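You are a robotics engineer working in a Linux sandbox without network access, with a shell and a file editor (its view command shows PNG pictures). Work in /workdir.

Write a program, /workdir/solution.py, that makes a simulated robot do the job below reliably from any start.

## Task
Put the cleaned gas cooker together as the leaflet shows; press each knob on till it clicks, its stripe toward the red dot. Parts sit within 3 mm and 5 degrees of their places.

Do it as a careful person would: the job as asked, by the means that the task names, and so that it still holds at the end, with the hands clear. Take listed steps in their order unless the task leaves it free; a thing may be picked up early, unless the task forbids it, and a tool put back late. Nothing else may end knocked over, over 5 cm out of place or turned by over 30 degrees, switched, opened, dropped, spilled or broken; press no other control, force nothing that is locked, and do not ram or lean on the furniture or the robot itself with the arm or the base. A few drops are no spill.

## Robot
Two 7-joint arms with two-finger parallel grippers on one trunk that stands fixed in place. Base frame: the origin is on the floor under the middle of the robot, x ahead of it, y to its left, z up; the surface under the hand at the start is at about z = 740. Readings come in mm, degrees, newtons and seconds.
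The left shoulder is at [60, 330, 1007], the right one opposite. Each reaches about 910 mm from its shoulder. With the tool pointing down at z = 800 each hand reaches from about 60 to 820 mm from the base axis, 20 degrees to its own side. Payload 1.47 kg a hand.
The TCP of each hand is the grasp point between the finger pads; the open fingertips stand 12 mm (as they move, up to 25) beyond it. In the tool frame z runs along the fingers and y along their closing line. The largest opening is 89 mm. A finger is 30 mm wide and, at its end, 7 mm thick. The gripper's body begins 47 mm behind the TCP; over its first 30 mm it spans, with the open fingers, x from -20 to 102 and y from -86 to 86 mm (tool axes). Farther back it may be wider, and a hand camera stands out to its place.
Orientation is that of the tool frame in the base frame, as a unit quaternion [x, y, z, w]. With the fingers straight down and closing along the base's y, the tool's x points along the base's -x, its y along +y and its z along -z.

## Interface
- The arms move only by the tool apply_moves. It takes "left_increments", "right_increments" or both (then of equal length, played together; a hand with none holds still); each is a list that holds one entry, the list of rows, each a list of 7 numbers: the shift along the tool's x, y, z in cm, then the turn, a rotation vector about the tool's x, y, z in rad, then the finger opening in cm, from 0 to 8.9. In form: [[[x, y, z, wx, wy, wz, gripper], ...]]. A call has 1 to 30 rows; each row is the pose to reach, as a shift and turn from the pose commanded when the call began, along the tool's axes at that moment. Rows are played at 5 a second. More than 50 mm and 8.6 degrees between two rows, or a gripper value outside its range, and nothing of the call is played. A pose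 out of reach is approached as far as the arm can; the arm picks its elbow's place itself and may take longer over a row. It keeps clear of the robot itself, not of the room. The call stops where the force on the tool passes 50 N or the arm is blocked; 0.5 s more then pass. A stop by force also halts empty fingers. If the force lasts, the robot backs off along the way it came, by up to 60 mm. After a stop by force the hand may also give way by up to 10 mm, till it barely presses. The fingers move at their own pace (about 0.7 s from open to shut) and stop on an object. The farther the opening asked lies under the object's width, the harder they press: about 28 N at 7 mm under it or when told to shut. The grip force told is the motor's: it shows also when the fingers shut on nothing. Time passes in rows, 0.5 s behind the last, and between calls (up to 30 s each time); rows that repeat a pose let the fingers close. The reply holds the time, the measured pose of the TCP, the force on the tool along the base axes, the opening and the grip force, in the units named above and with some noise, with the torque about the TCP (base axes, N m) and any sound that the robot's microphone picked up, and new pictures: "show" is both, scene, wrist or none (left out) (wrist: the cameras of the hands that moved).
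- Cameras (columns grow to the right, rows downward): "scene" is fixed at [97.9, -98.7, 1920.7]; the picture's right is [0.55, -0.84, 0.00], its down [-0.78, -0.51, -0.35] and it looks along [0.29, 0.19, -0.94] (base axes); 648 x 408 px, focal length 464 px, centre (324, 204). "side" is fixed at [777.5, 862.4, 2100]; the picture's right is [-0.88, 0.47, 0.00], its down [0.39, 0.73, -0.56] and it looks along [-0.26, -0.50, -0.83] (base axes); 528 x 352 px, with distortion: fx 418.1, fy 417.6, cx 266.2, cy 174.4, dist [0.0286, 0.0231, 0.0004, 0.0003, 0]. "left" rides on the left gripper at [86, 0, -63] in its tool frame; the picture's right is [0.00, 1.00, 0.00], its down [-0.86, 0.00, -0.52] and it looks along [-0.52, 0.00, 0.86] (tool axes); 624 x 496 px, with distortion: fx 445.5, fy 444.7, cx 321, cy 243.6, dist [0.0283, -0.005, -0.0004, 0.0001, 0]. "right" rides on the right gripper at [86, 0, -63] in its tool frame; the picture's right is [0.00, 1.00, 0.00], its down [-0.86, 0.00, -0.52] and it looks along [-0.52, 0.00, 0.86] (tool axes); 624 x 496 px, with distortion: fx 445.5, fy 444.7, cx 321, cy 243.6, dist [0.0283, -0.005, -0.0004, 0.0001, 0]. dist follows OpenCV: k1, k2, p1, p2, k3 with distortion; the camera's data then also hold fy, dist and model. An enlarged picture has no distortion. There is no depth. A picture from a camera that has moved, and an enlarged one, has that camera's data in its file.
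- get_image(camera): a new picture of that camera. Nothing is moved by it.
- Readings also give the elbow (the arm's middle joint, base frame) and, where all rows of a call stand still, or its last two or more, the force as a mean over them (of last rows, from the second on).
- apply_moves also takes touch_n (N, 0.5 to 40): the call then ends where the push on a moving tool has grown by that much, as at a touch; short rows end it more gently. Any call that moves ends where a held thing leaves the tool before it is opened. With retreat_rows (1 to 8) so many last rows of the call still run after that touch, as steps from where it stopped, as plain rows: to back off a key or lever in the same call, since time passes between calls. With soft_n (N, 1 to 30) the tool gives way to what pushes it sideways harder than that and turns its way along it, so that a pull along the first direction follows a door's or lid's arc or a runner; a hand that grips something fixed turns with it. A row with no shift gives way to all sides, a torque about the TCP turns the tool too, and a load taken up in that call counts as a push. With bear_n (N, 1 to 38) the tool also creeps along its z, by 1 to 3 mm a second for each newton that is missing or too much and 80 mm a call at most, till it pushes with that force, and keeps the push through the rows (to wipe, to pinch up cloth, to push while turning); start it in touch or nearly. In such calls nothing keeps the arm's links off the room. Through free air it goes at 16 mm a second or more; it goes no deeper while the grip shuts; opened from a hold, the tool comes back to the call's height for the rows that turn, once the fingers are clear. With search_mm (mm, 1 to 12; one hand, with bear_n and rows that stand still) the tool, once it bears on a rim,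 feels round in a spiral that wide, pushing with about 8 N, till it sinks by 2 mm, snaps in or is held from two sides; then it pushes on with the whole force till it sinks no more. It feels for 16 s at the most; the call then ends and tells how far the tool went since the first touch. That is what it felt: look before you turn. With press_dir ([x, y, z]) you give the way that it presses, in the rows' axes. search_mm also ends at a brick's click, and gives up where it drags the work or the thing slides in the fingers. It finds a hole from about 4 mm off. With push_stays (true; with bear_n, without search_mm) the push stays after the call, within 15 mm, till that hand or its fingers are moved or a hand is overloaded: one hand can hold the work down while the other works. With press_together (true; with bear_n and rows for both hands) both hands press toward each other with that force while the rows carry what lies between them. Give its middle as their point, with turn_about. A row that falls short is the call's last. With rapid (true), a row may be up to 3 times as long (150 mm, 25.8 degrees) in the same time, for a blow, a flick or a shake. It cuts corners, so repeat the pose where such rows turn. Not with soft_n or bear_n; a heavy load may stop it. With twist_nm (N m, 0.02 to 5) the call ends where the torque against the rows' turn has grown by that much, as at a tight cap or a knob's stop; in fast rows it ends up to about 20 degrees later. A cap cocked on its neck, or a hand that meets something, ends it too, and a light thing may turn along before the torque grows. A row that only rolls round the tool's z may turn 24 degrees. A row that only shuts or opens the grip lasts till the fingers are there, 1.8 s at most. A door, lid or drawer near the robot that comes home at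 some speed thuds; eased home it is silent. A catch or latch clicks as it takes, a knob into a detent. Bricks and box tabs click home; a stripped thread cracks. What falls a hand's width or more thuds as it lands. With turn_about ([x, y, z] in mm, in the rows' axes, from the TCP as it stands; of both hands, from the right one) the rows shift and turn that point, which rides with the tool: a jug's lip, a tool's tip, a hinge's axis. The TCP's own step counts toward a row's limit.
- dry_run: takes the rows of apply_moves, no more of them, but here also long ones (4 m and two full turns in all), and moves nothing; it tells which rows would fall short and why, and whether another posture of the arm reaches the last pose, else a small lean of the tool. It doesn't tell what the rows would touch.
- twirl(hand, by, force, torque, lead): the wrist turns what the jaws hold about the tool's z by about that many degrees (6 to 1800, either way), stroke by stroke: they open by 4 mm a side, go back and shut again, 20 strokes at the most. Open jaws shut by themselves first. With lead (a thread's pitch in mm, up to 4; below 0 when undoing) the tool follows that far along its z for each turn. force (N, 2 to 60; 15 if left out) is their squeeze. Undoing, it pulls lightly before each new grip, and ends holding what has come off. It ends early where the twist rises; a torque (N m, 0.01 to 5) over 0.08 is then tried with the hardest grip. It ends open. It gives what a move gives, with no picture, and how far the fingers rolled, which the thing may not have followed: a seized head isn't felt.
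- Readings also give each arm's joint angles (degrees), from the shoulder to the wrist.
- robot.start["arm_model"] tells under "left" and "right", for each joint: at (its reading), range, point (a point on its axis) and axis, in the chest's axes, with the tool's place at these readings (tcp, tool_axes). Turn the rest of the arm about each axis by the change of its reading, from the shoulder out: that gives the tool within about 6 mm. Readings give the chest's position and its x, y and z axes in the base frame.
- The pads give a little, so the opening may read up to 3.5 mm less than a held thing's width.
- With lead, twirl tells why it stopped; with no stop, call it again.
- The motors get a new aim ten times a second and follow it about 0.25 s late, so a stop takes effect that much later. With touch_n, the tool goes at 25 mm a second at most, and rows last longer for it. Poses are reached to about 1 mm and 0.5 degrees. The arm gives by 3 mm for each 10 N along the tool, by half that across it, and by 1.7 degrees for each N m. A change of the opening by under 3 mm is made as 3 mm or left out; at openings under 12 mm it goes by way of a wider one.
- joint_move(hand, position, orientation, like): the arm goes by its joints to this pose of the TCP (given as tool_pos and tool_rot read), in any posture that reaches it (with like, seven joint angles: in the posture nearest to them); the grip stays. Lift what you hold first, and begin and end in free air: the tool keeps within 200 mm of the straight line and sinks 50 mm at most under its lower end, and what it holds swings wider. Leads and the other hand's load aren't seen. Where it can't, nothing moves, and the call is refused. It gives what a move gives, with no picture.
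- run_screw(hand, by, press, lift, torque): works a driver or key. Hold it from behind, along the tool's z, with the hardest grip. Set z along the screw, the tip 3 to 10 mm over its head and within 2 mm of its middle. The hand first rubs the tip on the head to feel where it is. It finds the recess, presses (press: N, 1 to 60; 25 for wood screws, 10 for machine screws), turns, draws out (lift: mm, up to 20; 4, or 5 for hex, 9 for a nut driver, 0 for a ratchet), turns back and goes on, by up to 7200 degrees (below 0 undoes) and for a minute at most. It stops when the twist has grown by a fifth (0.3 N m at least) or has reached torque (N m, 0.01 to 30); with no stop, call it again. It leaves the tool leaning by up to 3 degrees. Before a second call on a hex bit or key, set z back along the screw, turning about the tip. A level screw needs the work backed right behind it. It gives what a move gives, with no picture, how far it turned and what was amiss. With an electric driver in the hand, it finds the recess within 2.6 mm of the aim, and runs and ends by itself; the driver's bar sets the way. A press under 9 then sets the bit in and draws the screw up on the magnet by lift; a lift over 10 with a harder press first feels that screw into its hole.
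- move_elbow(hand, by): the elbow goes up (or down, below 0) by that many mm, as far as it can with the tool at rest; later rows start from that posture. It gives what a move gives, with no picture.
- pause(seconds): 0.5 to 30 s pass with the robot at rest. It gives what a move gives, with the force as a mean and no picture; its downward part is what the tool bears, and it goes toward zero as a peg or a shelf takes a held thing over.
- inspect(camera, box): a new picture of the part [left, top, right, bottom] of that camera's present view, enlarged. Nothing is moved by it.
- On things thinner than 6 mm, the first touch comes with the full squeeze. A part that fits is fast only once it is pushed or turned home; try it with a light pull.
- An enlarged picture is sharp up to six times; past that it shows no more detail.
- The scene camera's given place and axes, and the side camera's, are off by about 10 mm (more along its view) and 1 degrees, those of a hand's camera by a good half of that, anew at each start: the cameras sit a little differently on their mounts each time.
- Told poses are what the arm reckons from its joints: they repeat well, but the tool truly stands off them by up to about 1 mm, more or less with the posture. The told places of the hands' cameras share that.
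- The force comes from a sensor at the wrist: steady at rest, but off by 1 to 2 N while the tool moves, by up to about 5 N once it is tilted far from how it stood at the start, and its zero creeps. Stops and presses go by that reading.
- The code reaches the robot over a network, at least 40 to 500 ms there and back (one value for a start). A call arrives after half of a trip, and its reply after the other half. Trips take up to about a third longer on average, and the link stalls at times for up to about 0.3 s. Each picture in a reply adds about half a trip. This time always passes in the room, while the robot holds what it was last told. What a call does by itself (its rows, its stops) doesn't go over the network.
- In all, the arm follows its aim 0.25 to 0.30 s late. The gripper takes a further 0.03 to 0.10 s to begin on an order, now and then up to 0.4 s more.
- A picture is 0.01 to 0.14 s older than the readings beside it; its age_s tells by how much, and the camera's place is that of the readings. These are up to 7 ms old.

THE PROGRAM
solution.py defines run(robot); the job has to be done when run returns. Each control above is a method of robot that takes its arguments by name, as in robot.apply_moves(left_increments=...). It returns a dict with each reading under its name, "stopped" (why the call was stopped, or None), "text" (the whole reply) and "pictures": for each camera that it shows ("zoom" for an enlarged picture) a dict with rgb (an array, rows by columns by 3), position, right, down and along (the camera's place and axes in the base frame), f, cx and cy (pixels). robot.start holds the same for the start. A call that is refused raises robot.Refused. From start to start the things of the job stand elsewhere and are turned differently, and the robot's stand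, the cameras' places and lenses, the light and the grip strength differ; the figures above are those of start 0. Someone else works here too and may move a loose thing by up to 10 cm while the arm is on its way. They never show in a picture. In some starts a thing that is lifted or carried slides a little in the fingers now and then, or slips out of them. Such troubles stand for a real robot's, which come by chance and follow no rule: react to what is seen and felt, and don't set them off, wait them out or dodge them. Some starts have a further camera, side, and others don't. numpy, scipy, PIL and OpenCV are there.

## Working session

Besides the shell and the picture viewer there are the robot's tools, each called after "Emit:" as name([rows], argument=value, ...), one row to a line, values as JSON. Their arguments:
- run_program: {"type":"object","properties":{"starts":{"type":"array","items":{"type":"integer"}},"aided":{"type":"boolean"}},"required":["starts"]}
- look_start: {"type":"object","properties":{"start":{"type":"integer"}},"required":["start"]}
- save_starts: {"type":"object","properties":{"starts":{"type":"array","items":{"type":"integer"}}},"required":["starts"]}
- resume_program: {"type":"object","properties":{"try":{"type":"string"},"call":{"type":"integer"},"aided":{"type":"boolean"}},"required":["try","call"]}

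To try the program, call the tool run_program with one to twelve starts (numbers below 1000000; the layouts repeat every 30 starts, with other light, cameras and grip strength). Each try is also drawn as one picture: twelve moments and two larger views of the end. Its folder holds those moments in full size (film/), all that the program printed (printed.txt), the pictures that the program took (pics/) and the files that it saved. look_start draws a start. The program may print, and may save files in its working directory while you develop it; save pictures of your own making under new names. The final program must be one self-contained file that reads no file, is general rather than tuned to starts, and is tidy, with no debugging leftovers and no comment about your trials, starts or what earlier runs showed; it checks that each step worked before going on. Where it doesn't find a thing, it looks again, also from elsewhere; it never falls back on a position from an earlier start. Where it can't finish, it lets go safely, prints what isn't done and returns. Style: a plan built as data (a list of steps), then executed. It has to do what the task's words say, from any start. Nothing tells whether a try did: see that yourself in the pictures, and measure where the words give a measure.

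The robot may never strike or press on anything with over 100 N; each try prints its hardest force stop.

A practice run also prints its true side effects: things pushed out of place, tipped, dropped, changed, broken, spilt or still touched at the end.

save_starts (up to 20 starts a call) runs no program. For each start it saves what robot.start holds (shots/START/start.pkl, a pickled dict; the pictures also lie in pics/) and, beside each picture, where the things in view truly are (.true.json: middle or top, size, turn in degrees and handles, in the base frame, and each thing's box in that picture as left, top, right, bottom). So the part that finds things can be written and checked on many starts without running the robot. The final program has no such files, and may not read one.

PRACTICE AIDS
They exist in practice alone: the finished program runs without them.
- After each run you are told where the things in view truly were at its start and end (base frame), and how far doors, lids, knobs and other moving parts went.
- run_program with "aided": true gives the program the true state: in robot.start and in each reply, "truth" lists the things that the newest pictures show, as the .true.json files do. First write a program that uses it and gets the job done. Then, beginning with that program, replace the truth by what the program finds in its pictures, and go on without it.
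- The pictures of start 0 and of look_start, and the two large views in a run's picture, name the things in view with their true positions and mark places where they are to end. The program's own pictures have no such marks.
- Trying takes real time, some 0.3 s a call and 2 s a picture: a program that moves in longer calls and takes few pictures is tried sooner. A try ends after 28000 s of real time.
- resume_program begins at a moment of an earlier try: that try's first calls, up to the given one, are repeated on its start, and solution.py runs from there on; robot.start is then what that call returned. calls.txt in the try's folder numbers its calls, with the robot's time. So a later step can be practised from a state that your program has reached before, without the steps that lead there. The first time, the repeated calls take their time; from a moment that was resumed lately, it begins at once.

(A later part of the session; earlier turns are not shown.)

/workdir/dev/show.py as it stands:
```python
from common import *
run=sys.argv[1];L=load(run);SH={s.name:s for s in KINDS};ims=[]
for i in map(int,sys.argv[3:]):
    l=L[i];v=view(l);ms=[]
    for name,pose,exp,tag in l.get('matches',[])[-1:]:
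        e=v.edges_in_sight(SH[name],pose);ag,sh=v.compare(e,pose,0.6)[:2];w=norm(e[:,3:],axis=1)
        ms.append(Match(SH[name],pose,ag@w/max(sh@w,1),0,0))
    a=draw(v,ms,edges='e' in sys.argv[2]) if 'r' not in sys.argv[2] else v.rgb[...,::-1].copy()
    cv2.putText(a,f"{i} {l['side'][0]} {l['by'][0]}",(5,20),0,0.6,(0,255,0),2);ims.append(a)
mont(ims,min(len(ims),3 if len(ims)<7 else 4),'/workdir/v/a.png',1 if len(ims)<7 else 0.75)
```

```bash
cd /workdir; grep -v "\] see\|seat0" runs/014_start0/notes.txt | cut -c1-230; grep -v "\] see\|seat0" runs/014_start3/notes.txt | cut -c1-260
```

```text
[21] cooker [554.6  49.9 802.4] -0.02 {'small': 100, 'large': -100} [(array([ 1.3, -0.2, -9. ,  0. , -0.5,  0.5]), array([0., 0., 0.]), array([-0.1, -0.5,  0.1])), (array([-7.1,  2. ,  5.2, -0.5,  0.3,  0. ]), array([-1.6, -1. , -
[21] option small drip bowl left True [495.1 346.9 740.4] 0
[23] gripped 5.6 [-0.3  0.4  0.5  0.2  0.4 -0. ]
[24] held small drip bowl share 0.87 seen 0.82 [ 0.2  0.1 -0.4  0.2  0.1  0.1]
[24] lowered [ 0.9 -0.   0.5 -0.3 -0.1  0.2] [0.4, -0.3, 0.0]
[24] in [ 0.9 -0.   0.5 -0.3 -0.1  0.2] None
[25] seat1 small drip bowl share 0.72 seen 0.89 [ 1.2  0.1  0.6 -0.1 -0.2  0. ]
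[25] option large drip bowl right True [ 419.9 -261.7  740.4] 0
[27] gripped 4.4 [ 0.3 -0.4 -0.6 -0.  -0.1  0.1]
[28] held large drip bowl share 0.81 seen 0.80 [-0.1 -0.5 -0.5  0.4  0.1 -0. ]
[28] lowered [-0.5 -0.1  0.1 -0.2 -0.  -0.1] [-0.2, 0.2, 0.5]
[28] in [-0.5 -0.1  0.1 -0.2 -0.  -0.1] None
[29] seat1 large drip bowl share 0.75 seen 0.89 [-0.4 -0.9 -0.4  0.1  0.1 -0. ]
[29] option mixing tube right True [ 348.  -127.1  740.4] 0.0
[31] gripped 19.6 [ 0.1  0.   0.6 -0.1 -0.2 -0. ]
[32] held mixing tube share 0.91 seen 0.59 [-1.2  0.2 -0.9 -0.1 -0.1  0. ]
[32] lowered [ 0.6  0.3 -0.1  0.   0.   0. ] [0.4, 0.1, 0.8]
[32] in [ 0.6  0.3 -0.1  0.   0.   0. ] None
[33] seat1 mixing tube share 0.80 seen 1.00 [ 0.7  0.6 -0.3  0.2 -1.1 -0. ]
[33] option mixing tube left True [381.6 254.8 740.4] 0.0
[35] gripped 19.6 [-0.3  0.   0.   0.2 -0.1 -0.1]
[36] held mixing tube share 0.84 seen 0.60 [-0.8  0.4 -0.8  0.2 -0.1  0. ]
[36] lowered [ 0.6 -0.2 -0.  -0.  -0.1 -0. ] [0.8, 0.0, 0.4]
[36] in [ 0.6 -0.2 -0.  -0.  -0.1 -0. ] None
[37] seat1 mixing tube share 0.74 seen 1.00 [ 0.5  0.3 -0.6  0.3 -0.4  0. ]
[37] option large burner crown left True [478.2 569.9 740.4] 0.0
[39] gripped 58.0 [-0.4  0.   0.1 -0.4  0.2 -0.2]
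[40] held large burner crown share 0.82 seen 0.90 [-0.8  0.3 -5.9  0.4  0.1  0.2]
[41] held large burner crown share 0.81 seen 0.90 [ 0. -0.  0. -0. -0. -0.]
[41] lowered [ 0.4 -0.7  2.4  0.2  0.  -0.1] [0.5, 0.0, 0.4]
[42] held large burner crown share 0.85 seen 0.90 [ 0.1 -0.   0.1 -0.  -0.1 -0. ]
[42] in [-0.1 -0.5  2.5  0.2  0.  -0.1] None
[43] seat1 large burner crown share 0.89 seen 1.00 [-0.1 -0.5 -0.5 -0.  -0.  -0.2]
[43] option small burner crown right True [ 541.  -425.6  740.4] 1.0
[45] gripped 50.8 [ 0.1  0.   0.1  0.3 -0.2  0.1]
[46] held small burner crown share 0.83 seen 0.85 [-1.   0.6 -1.   0.2  0.3 -0.1]
[47] held small burner crown share 0.84 seen 0.85 [ 0.1 -0.1  0.1 -0.2 -0.1  0. ]
[47] lowered [-0.1 -0.2 -0.7 -0.1  0.2 -0.2] [0.1, -0.8, 1.2]
[47] in [-0.1 -0.2 -0.7 -0.1  0.2 -0.2] None
[48] seat1 small burner crown share 0.90 seen 1.00 [ 0.3 -0.3 -0.5 -0.1 -0.  -0.3]
[48] option small burner cap right True [ 379.9 -400.7  740.4] 0.6666666666666666
[50] gripped 50.8 [-0.4 -0.  -0.7 -0.  -0.  -0. ]
[50] !! small burner cap: stopped in row 15 (right hand): the held thing left the tool; the commanded pose is now the measured one
[50] DROP small burner cap [ 467.4 -153.5  820.1] from [ 379.9 -400.7  740.4] w 30.8
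[51] dropview [('small burner cap', [450.0, -199.0, 748.0], [51.0, 51.0, 16.0], -53.0), ('large burner cap', [391.0, 613.0, 748.0], [59.0, 59.0, 16.0], 156.0)]
[52] dropview [('small burner cap', [450.0, -199.0, 748.0], [51.0, 51.0, 16.0], -53.0), ('large burner cap', [391.0, 613.0, 748.0], [59.0, 59.0, 16.0], 156.0)]
[53] option small burner cap left True [ 448.9 -198.9  740.4] 0.0
[55] gripped 50.8 [ 0.2 -0.  -0.4  0.1  0.1  0. ]
[56] held small burner cap share 0.79 seen 0.74 [-0.5  0.2 -0.5  0.   0.3  0.1]
[56] lowered [ 0.5 -0.   1.6 -0.4 -0.   0. ] [0.8, -0.1, 0.4]
[57] held small burner cap share 0.80 seen 0.76 [-0.7  0.2 -0.6 -0.1  0.4  0.1]
[57] in [ 0.9  0.3  1.4 -0.4 -0.  -0.1] None
[58] seat1 small burner cap share 0.65 seen 1.00 [ 0.3  0.8 -0.4 -0.3 -0.2  0. ]
[58] option large burner cap left True [391.  612.2 740.4] 0.0
[60] gripped 58.4 [-0.3 -0.  -0.2 -0.1  0.1 -0.1]
[60] !! large burner cap: stopped in row 15 (left hand): the held thing left the tool; the commanded pose is now the measured one
[60] DROP large burner cap [468.4 324.3 809.6] from [391.  612.2 740.4] w 38.8
[61] dropview [('small burner cap', [574.0, 151.0, 844.0], [51.0, 51.0, 16.0], -5.0), ('large burner cap', [461.0, 315.0, 748.0], [59.0, 59.0, 16.0], 124.0)]
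[62] dropview [('small burner cap', [574.0, 151.0, 844.0], [51.0, 51.0, 16.0], -5.0), ('large burner cap', [461.0, 315.0, 748.0], [59.0, 59.0, 16.0], 124.0)]
[63] option large burner cap left True [460.3 314.5 740.4] 0.0
[65] gripped 58.4 [ 0.6 -0.  -0.2  0.2 -0.4  0.2]
[66] held large burner cap share 0.65 seen 0.75 [-0.4  0.2 -0.3 -0.   0.4  0.1]
[66] lowered [ 0.1 -0.8  2.   0.2 -0.5 -0.2] [0.6, -0.2, 0.1]
[67] held large burner cap share 0.79 seen 0.75 [-0.   0.3  0.1  0.1 -0.   0.1]
[67] in [ 0.  -0.7  2.2  0.2 -0.5 -0.2] None
[68] seat1 large burner cap share 0.68 seen 1.00 [-0.2 -0.7 -0.8  0.2 -0.6  0. ]
[68] option pan support left True [738.4 373.4 740.4] 0.0
[70] gripped 8.0 [-0.2 -0.   0.1 -0.   0.2  0.1]
[71] held pan support share 0.58 seen 0.53 [ 0.1  0.1  0.1 -0.6 -0.3 -0.3]
[71] lowered [ 0.  -0.3 -0.4 -0.1  0.1 -0. ] [0.3, -0.1, -2.8]
[71] in [ 0.  -0.3 -0.4 -0.1  0.1 -0. ] None
[72] seat1 pan support share 0.72 seen 0.66 [ 0.3 -0.5 -1.3 -0.3 -0.4 -0.1]
[72] option pan support right True [ 697.6 -346.   740.4] 0.0
[74] gripped 8.0 [-0.4  0.  -0.5  0.4  0.1  0.1]
[75] held pan support share 0.69 seen 0.42 [-0.4 -0.   0.4  0.2 -0.3  0.1]
[75] lowered [0.2 0.4 0.2 0.1 0.1 0. ] [-0.2, -0.6, -2.4]
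[75] in [0.2 0.4 0.2 0.1 0.1 0. ] None
[76] seat1 pan support share 0.68 seen 0.60 [ 0.5  0.5 -1.   0.4 -0.1  0.2]
[76] option knob ring left True [369.6 -68.  740.4] 0.0
[78] gripped 46.8 [-0.  -0.  -0.1 -0.2 -0.4  0.1]
[79] held knob ring share 0.85 seen 0.80 [-1.2  0.2 -0.6 -0.2  0.7  0.1]
[79] lowered [ 0.8 -0.2  0.1  0.2 -0.1 -0. ] [0.3, 0.1, 0.4]
[79] in [ 0.8 -0.2  0.1  0.2 -0.1 -0. ] None
[80] seat1 knob ring share 0.74 seen 1.00 [ 0.3 -0.2  0.1  0.3 -0.1  0. ]
[80] option knob ring right True [370.7 143.3 740.4] 0.0
[82] gripped 47.6 [-0.4 -0.  -0.  -0.1 -0.  -0.4]
[83] held knob ring share 0.75 seen 0.78 [-0.4  0.4 -0.3 -0.1  0.1  0. ]
[83] lowered [ 0.1 -0.4  0.1  0.1 -0.  -0.2] [-0.4, -1.0, 1.0]
[83] in [ 0.1 -0.4  0.1  0.1 -0.  -0.2] None
[84] seat1 knob ring share 0.69 seen 1.00 [-0.4 -0.4 -0.4 -0.4 -0.   0. ]
[84] option knob right True [373.8  79.7 740.4] 0.0
[86] gripped 12.0 [ 0.3 -0.   0.1  0.1 -0.1  0.2]
[87] held knob share 0.84 seen 0.49 [-1.5  0.5 -1.5  0.3 -1.   0. ]
[88] held knob share 0.82 seen 0.49 [-0.1  0.1 -0.1  0.1  0.  -0. ]
[88] lowered [-0.7  0.3  0.  -0.2 -0.1  0.1] [-1.0, -0.8, 1.0]
[88] in [-1.   0.4 -1.4 -0.1 -0.3  0.2] snap
[89] seat1 knob share 0.64 seen 0.94 [ 0.1  0.2 -0.4 -0.5 -0.9 -1.1]
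[89] option knob right True [368.   -5.  740.4] 0.0
[91] gripped 12.0 [ 0.1  0.   0.7 -0.   0.   2. ]
[92] held knob share 0.44 seen 0.41 [ 1.9  0.3 10.4  1.1 -8.2  0.4]
[93] held knob share 0.37 seen 0.53 [-1.2 -0.1 -1.9  1.  -1.1  1.6]
[94] held knob share 0.62 seen 0.57 [-3.1 -0.1 -9.9 -0.4  5.3 -0.1]
[94] lowered [-0.6  0.2  0.7  0.   0.1 -0. ] [-1.4, -1.0, 1.3]
[94] in [-0.7  0.3 -1.5  0.1 -0.3  0.1] snap
[95] seat1 knob share 0.66 seen 0.93 [ 0.4  0.4 -0.5 -0.  -1.1 -4.1]
[95] !! cpu 83 pictures 96
[21] cooker [655.3  50.6 801.4] 0.38 {'small': 100, 'large': -100} [(array([-0.4, -2.6,  0. ,  0.4, -0.1, -0.8]), array([0., 0., 0.]), array([ 0.8,  0.2, -0.1])), (array([ 1.5,  1. ,  6.1, -0.1,  0.2, -0.3]), array([ 2.4, -0.5, -1.6]), array([ 1.1, -0.5, -0.8]
[21] option small drip bowl left True [492.9 356.  739.4] 0
[23] gripped 5.3 [ 0.8 -0.4 -0.5 -0.2  0.   0.3]
[24] held small drip bowl share 0.87 seen 0.80 [-0.9 -0.7 -0.1 -0.3 -0.7  0.4]
[24] lowered [ 0.5 -0.3 -0.2 -0.3  0.1  0.2] [-0.2, 0.1, 0.4]
[24] in [ 0.5 -0.3 -0.2 -0.3  0.1  0.2] None
[25] seat1 small drip bowl share 0.74 seen 0.89 [-0.8 -1.  -0.7 -0.1  0.2  0. ]
[25] option large drip bowl right True [ 542.2 -255.   739.4] 0
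[27] gripped 5.3 [ 0.5  0.8  1.   0.1 -0.1  0. ]
[28] held large drip bowl share 0.75 seen 0.82 [-0.4 -0.4 -0.6  0.2 -0.6  0.3]
[28] lowered [ 0.1  0.2 -0.3  0.3  0.2  0.2] [-0.1, -0.4, 0.7]
[28] in [ 0.1  0.2 -0.3  0.3  0.2  0.2] None
[29] seat1 large drip bowl share 0.76 seen 0.89 [ 0.  -0.2 -0.2 -0.1  0.1  0. ]
[29] option mixing tube right True [444.3 241.9 739.4] 1.0
[31] gripped 20.1 [-0.5 -0.  -0.3  0.3  0.2 -0.1]
[32] held mixing tube share 0.83 seen 0.66 [-0.4  0.1 -0.9  0.  -0.3  0. ]
[32] lowered [ 0.3 -0.1  0.1 -0.2  0.1  0.2] [0.2, -0.3, 0.5]
[32] in [ 0.3 -0.1  0.1 -0.2  0.1  0.2] None
[33] seat1 mixing tube share 0.88 seen 1.00 [-0.1  0.1 -0.6  0.1 -0.8  0. ]
[33] option mixing tube right True [ 556.6 -423.   739.4] 2.0
[35] gripped 20.1 [ 0.2  0.   0.2  0.1  0.  -0.1]
[36] held mixing tube share 0.84 seen 0.64 [-0.6 -0.1 -1.  -0.1  0.5  0. ]
[36] lowered [ 0.5 -0.3  0.1  0.1  0.2 -0.2] [-0.4, -0.5, 0.8]
[36] in [ 0.5 -0.3  0.1  0.1  0.2 -0.2] None
[37] seat1 mixing tube share 0.92 seen 1.00 [ 0.4 -0.5 -1.1  0.1  0.3 -0. ]
[37] option large burner crown left True [489.4 506.  739.4] 1.0
[38] !! large burner crown: it is not where it was seen
[39] option large burner crown left True [446.9 476.3 739.4] 1.0
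[41] gripped 58.0 [ 0.5  0.  -0.2 -0.2  0.  -0.2]
[41] !! large burner crown: stopped in row 10 (left hand): the held thing left the tool; the commanded pose is now the measured one
[41] DROP large burner crown [505.8 339.3 792.9] from [446.9 476.3 739.4] w 38.8
[42] dropview [('small burner crown', [488.0, -490.0, 753.0], [51.0, 51.0, 26.0], 144.0), ('large burner crown', [489.0, 358.0, 753.0], [59.0, 59.0, 26.0], 94.0)]
[43] dropview [('small burner crown', [488.0, -490.0, 753.0], [51.0, 51.0, 26.0], 144.0), ('large burner crown', [489.0, 358.0, 753.0], [59.0, 59.0, 26.0], 94.0)]
[44] option large burner crown left True [489.2 359.6 739.4] 1.0
[46] gripped 58.9 [ 1.1 -0.  -0.1  0.3  0.2  0.2]
[47] held large burner crown share 0.81 seen 0.79 [-0.5 -0.  -0.9  0.  -0.2 -0.1]
[47] lowered [ 0.  -0.1  0.7  0.3 -0.2 -0.2] [-0.5, 0.6, 0.3]
[47] in [ 0.  -0.1  0.7  0.3 -0.2 -0.2] None
[48] seat1 large burner crown share 0.87 seen 1.00 [-0.2 -0.2 -0.2 -0.  -0.1 -0.3]
[48] option small burner crown right True [ 489.6 -489.9  739.4] 2.0
[50] gripped 49.9 [-0.4 -0.  -0.5  0.2  0.2  0.1]
[51] held small burner crown share 0.87 seen 0.87 [ 0.1  0.  -0.5 -0.  -0.1  0.2]
[51] lowered [ 0.7 -0.5 -0.1  0.1 -0.1  0.2] [0.4, -0.5, 0.9]
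[51] in [ 0.7 -0.5 -0.1  0.1 -0.1  0.2] None
[52] seat1 small burner crown share 0.81 seen 1.00 [ 0.2  0.2 -1.   1.4  0.8  0.2]
[52] option small burner cap right False [ 640.9 -408.9  739.4] 0.0
[54] gripped 50.8 [-0.1 -0.  -0.8  0.2  0.4  0.2]
[55] held small burner cap share 0.86 seen 0.77 [-0.8  0.1 -0.5  0.9  0.5  0.1]
[55] lowered [ 0.8 -0.3 -0.3  0.2  0.  -0.1] [0.0, -0.4, 0.9]
[55] option small burner cap left True [563.3  49.9 801.4] 0.0
[57] gripped 50.5 [-0.   0.   0.4 -0.  -0.  -0.3]
[57] !! small burner cap: stopped in row 5 (left hand): the held thing left the tool; the commanded pose is now the measured one
[57] DROP small burner cap [582.6  69.4 835.9] from [563.3  49.9 801.4] w 31.3
[58] dropview [('small burner cap', [559.0, 49.0, 810.0], [51.0, 51.0, 16.0], 35.0), ('large burner cap', [586.0, 529.0, 748.0], [59.0, 59.0, 16.0], 172.0)]
[59] dropview [('small burner cap', [559.0, 49.0, 810.0], [51.0, 51.0, 16.0], 35.0), ('large burner cap', [586.0, 529.0, 748.0], [59.0, 59.0, 16.0], 172.0)]
[60] !! small burner cap: it was not found
[61] !! small burner cap: it was not found
[62] !! Not done small burner cap small
[62] option large burner cap left True [586.2 529.8 739.4] 0.6666666666666666
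[64] gripped 58.9 [-0.3 -0.  -0.5 -0.4 -0.4 -0.3]
[65] held large burner cap share 0.72 seen 0.81 [-1.3 -0.2 -1.9 -0.3  0.4  0.1]
[66] held large burner cap share 0.73 seen 0.82 [-0.1 -0.  -0.1 -0.1  0.1  0.1]
[66] lowered [ 0.  -0.2 -0.8  0.2 -0.   0.3] [-0.5, 1.1, 0.5]
[66] in [ 0.  -0.2 -0.8  0.2 -0.   0.3] None
[67] seat1 large burner cap share 0.60 seen 1.00 [ 1.  -0.3 -2.4 -0.7  2.1 -0. ]
[67] !! large burner cap: it does not sit right
[68] option large burner cap right True [674.6 -50.2 833. ] 0.6666666666666666
[70] gripped 58.9 [-0.3  0.   0.2  0.3  0.3 -0.1]
[71] held large burner cap share 0.76 seen 0.77 [ 1.3 -0.2  1.6 -1.2 -1.4 -0.1]
[72] held large burner cap share 0.77 seen 0.77 [ 0.2  0.   0.2 -0.1 -0.2 -0. ]
[72] lowered [ 0.5 -0.2  1.8 -0.1 -0.1  0.3] [0.2, 0.0, -1.8]
[73] held large burner cap share 0.78 seen 0.77 [ 0.2 -0.   0.7 -0.   2.3  0. ]
[73] in [ 0.2 -0.1  2.3 -0.1 -0.1  0.4] None
[74] seat1 large burner cap share 0.68 seen 1.00 [ 0.1  0.3  0.3  0.3  1.8 -0. ]
[74] option pan support left True [708.4 378.6 739.4] 0.0
[76] gripped 8.1 [ 0.3 -0.   0.3  0.  -0.   0.1]
[77] held pan support share 0.57 seen 0.49 [-0.5 -0.6  2.1 -0.1  0.4  0.4]
[78] held pan support share 0.53 seen 0.49 [ 0.1 -0.1 -0.2 -0.   0.   0.2]
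[78] lowered [-0.4 -0.   1.7  0.1  0.3 -0.2] [-0.1, 0.8, -2.1]
[79] held pan support share 0.58 seen 0.50 [ 0.4 -0.4 -1.8  0.4 -0.7  0.3]
[79] in [ 0.  -0.2 -0.1  0.5 -0.5  0.1] None
[80] seat1 pan support share 0.68 seen 0.64 [ 0.1  0.2 -0.9 -0.1 -0.3 -0. ]
[80] option pan support right True [ 783.8 -307.3  739.4] 0.0
[82] gripped 8.1 [-0.9  0.   0.4  0.1  0.5 -0.2]
[83] held pan support share 0.59 seen 0.45 [ 1.2  0.6  0.  -1.  -0.1 -0. ]
[83] lowered [-0.4  0.2  0.   0.   0.1  0.1] [0.0, -0.5, -2.9]
[83] in [-0.4  0.2  0.   0.   0.1  0.1] None
[84] seat1 pan support share 0.71 seen 0.61 [ 0.8  0.4 -1.5 -0.1 -0.3  0.2]
[84] option knob ring left True [473.4 -63.  739.4] 0.0
[86] gripped 48.0 [ 0.6 -0.  -0.3 -0.1  0.  -0.1]
[87] held knob ring share 0.82 seen 0.80 [ 0.5 -0.1  0.7  0.4  0.2 -0. ]
[87] lowered [ 0.6  0.   7.2 -0.2  0.4 -0.2] [-0.1, 0.5, 0.2]
[88] held knob ring share 0.67 seen 0.83 [-0.3 -0.2  0.1  0.2  1.  -0. ]
[88] searched [-2.1 -0.5 -1.7 -0.3 -0.1 -0.2] 210.0, -180.0]
the left tool went since the first touch: [-2.9, 0.8, -8.4]
chest position: [-0.0, -0.1, 1007.1]
chest axes: [[1.0, 0.0, 0.0], [0.0, 1.0, 0.0], [0.0, 0.0, 1.0]]
stopped in row 5 (left hand): it sank and bears again, or is held from two sides; the commanded pose is now the measured one
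[89] held knob ring share 0.66 seen 0.80 [ 0.4 -0.1  0.7  0.2  0.2 -0. ]
[89] in [-2.  -0.6 -1.5 -0.3 -0.1 -0.2] None
[90] seat1 knob ring share 0.67 seen 1.00 [-0.  -0.3  0.5  0.7 -0.8  0. ]
[90] option knob ring left True [450.1 186.2 739.4] 0.0
[92] gripped 48.0 [-0.3 -0.   0.  -0.4 -0.2 -0.3]
[93] held knob ring share 0.76 seen 0.82 [-0.5 -0.2 -0.3  0.2 -0.1  0.1]
[93] lowered [-0.1 -0.  -0.1  0.2 -0.1  0.2] [-0.3, 0.6, 0.1]
[93] in [-0.1 -0.  -0.1  0.2 -0.1  0.2] None
[94] seat1 knob ring share 0.64 seen 1.00 [-0.4 -0.2 -0.5  0.2 -0.5 -0. ]
[94] option knob left True [453.8  94.  739.4] 0.0
[96] gripped 12.1 [-0.4  0.   0.4  0.4  0.1  0.3]
[97] held knob share 0.80 seen 0.60 [-0.4 -0.1 -1.  -0.3 -2.7 -0.3]
[97] lowered [ 0.1 -0.2  6.  -0.1 -0.   0. ] [-0.9, 1.0, -0.2]
[98] held knob share 0.63 seen 0.56 [ 0.2 -0.1 -0.6 -0.4 -2.9 -0.2]
[98] searched [-0.7 -0.1  0.7  0.1 -1.3  0.4] 230.0, -190.0]
the left tool went since the first touch: [-1.7, -0.2, 0.4]
chest position: [-0.0, -0.1, 1007.1]
chest axes: [[1.0, 0.0, 0.0], [0.0, 1.0, 0.0], [0.0, 0.0, 1.0]]
stopped in row 5 (left hand): it sank and bears again, or is held from two sides; the commanded pose is now the measured one
[99] held knob share 0.63 seen 0.56 [ 0.1 -0.1 -0.5 -0.5 -1.3 -0.4]
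[99] in [-0.8 -0.4 -1.3  0.2 -1.   0.5] snap
[100] seat1 knob share 0.66 seen 0.95 [-0.2 -0.1 -1.   0.  -1.1  0.5]
[100] option knob left True [451.5  31.1 739.4] 0.0
[102] gripped 12.1 [-0.7 -0.  -0.6  0.1  0.1 -0.2]
[103] held knob share 0.83 seen 0.56 [ 0.  -0.1 -0.  -0.4 -0.4  0.2]
[103] lowered [-0.3  0.2  6.3 -0.2 -0.1  0.1] [-0.5, 0.9, -0.5]
[104] held knob share 0.75 seen 0.56 [ 0.8 -0.1  0.4 -0.3 -1.5  0.2]
[104] searched [-1.9  0.3 -0.5 -0.1  0.1  0.1] 230.0, -150.0]
the left tool went since the first touch: [-1.7, 0.8, -7.4]
chest position: [-0.0, -0.1, 1007.1]
chest axes: [[1.0, 0.0, 0.0], [0.0, 1.0, 0.0], [0.0, 0.0, 1.0]]
stopped in row 5 (left hand): it sank and bears again, or is held from two sides; the commanded pose is now the measured one
[105] held knob share 0.46 seen 0.54 [ -0.2   0.   -3.6  -0.1 -10.   -0.4]
[105] in [-2.7  0.6 -5.3 -0.2 -9.9 -0.3] snap
[106] seat1 knob share 0.62 seen 0.90 [-1.2  0.4 -1.  -0.2 -1.1  0.6]
[106] !! cpu 92 pictures 107
```

View /workdir/runs/014_start0/film.png

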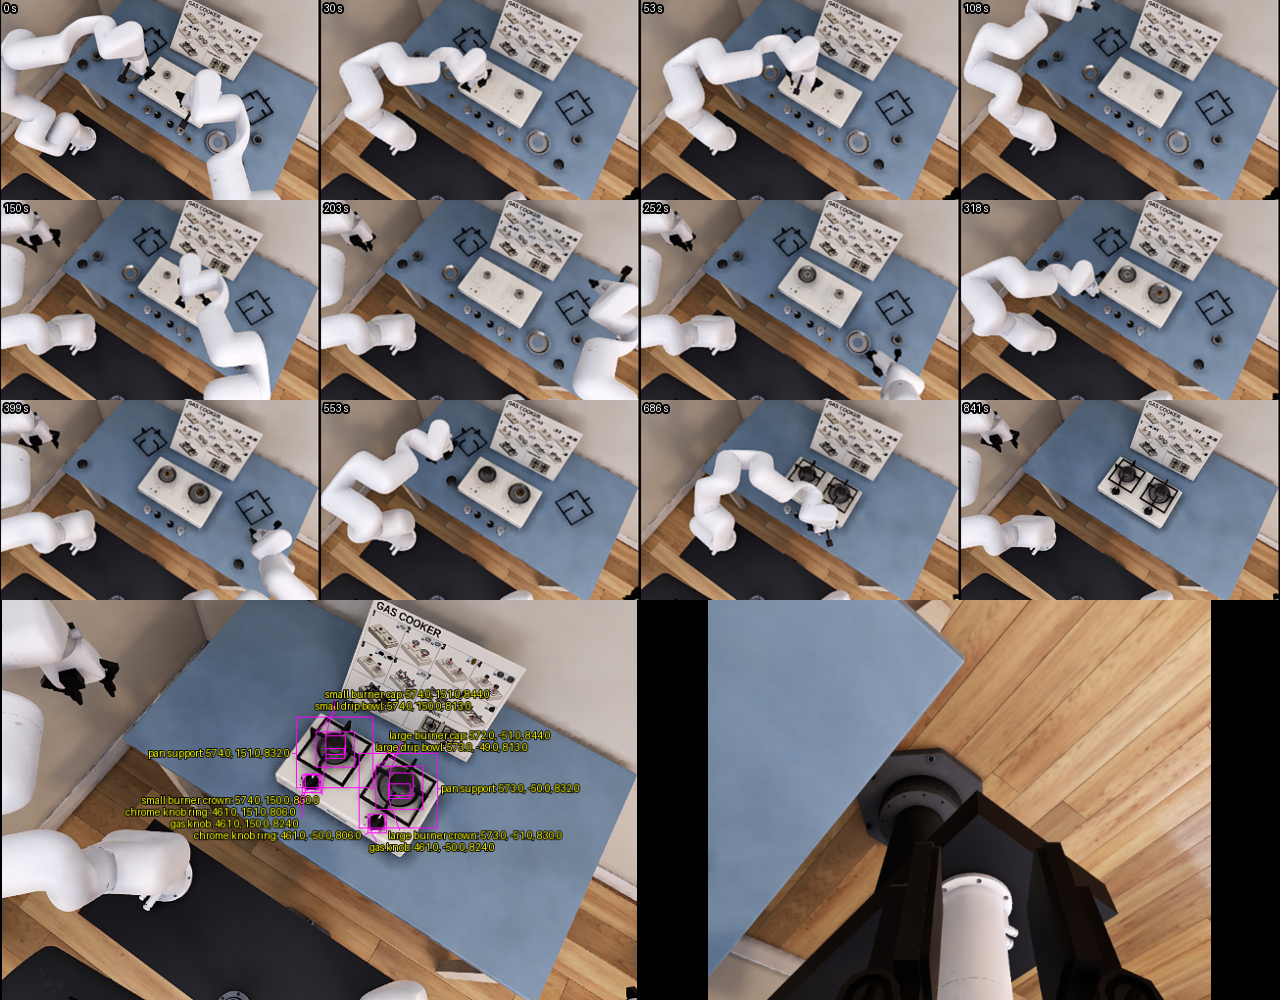

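```bash
cd /workdir/dev && python3 show.py 014_start0 n 87 90 91 92 93 94
```

```text
(no output)
```

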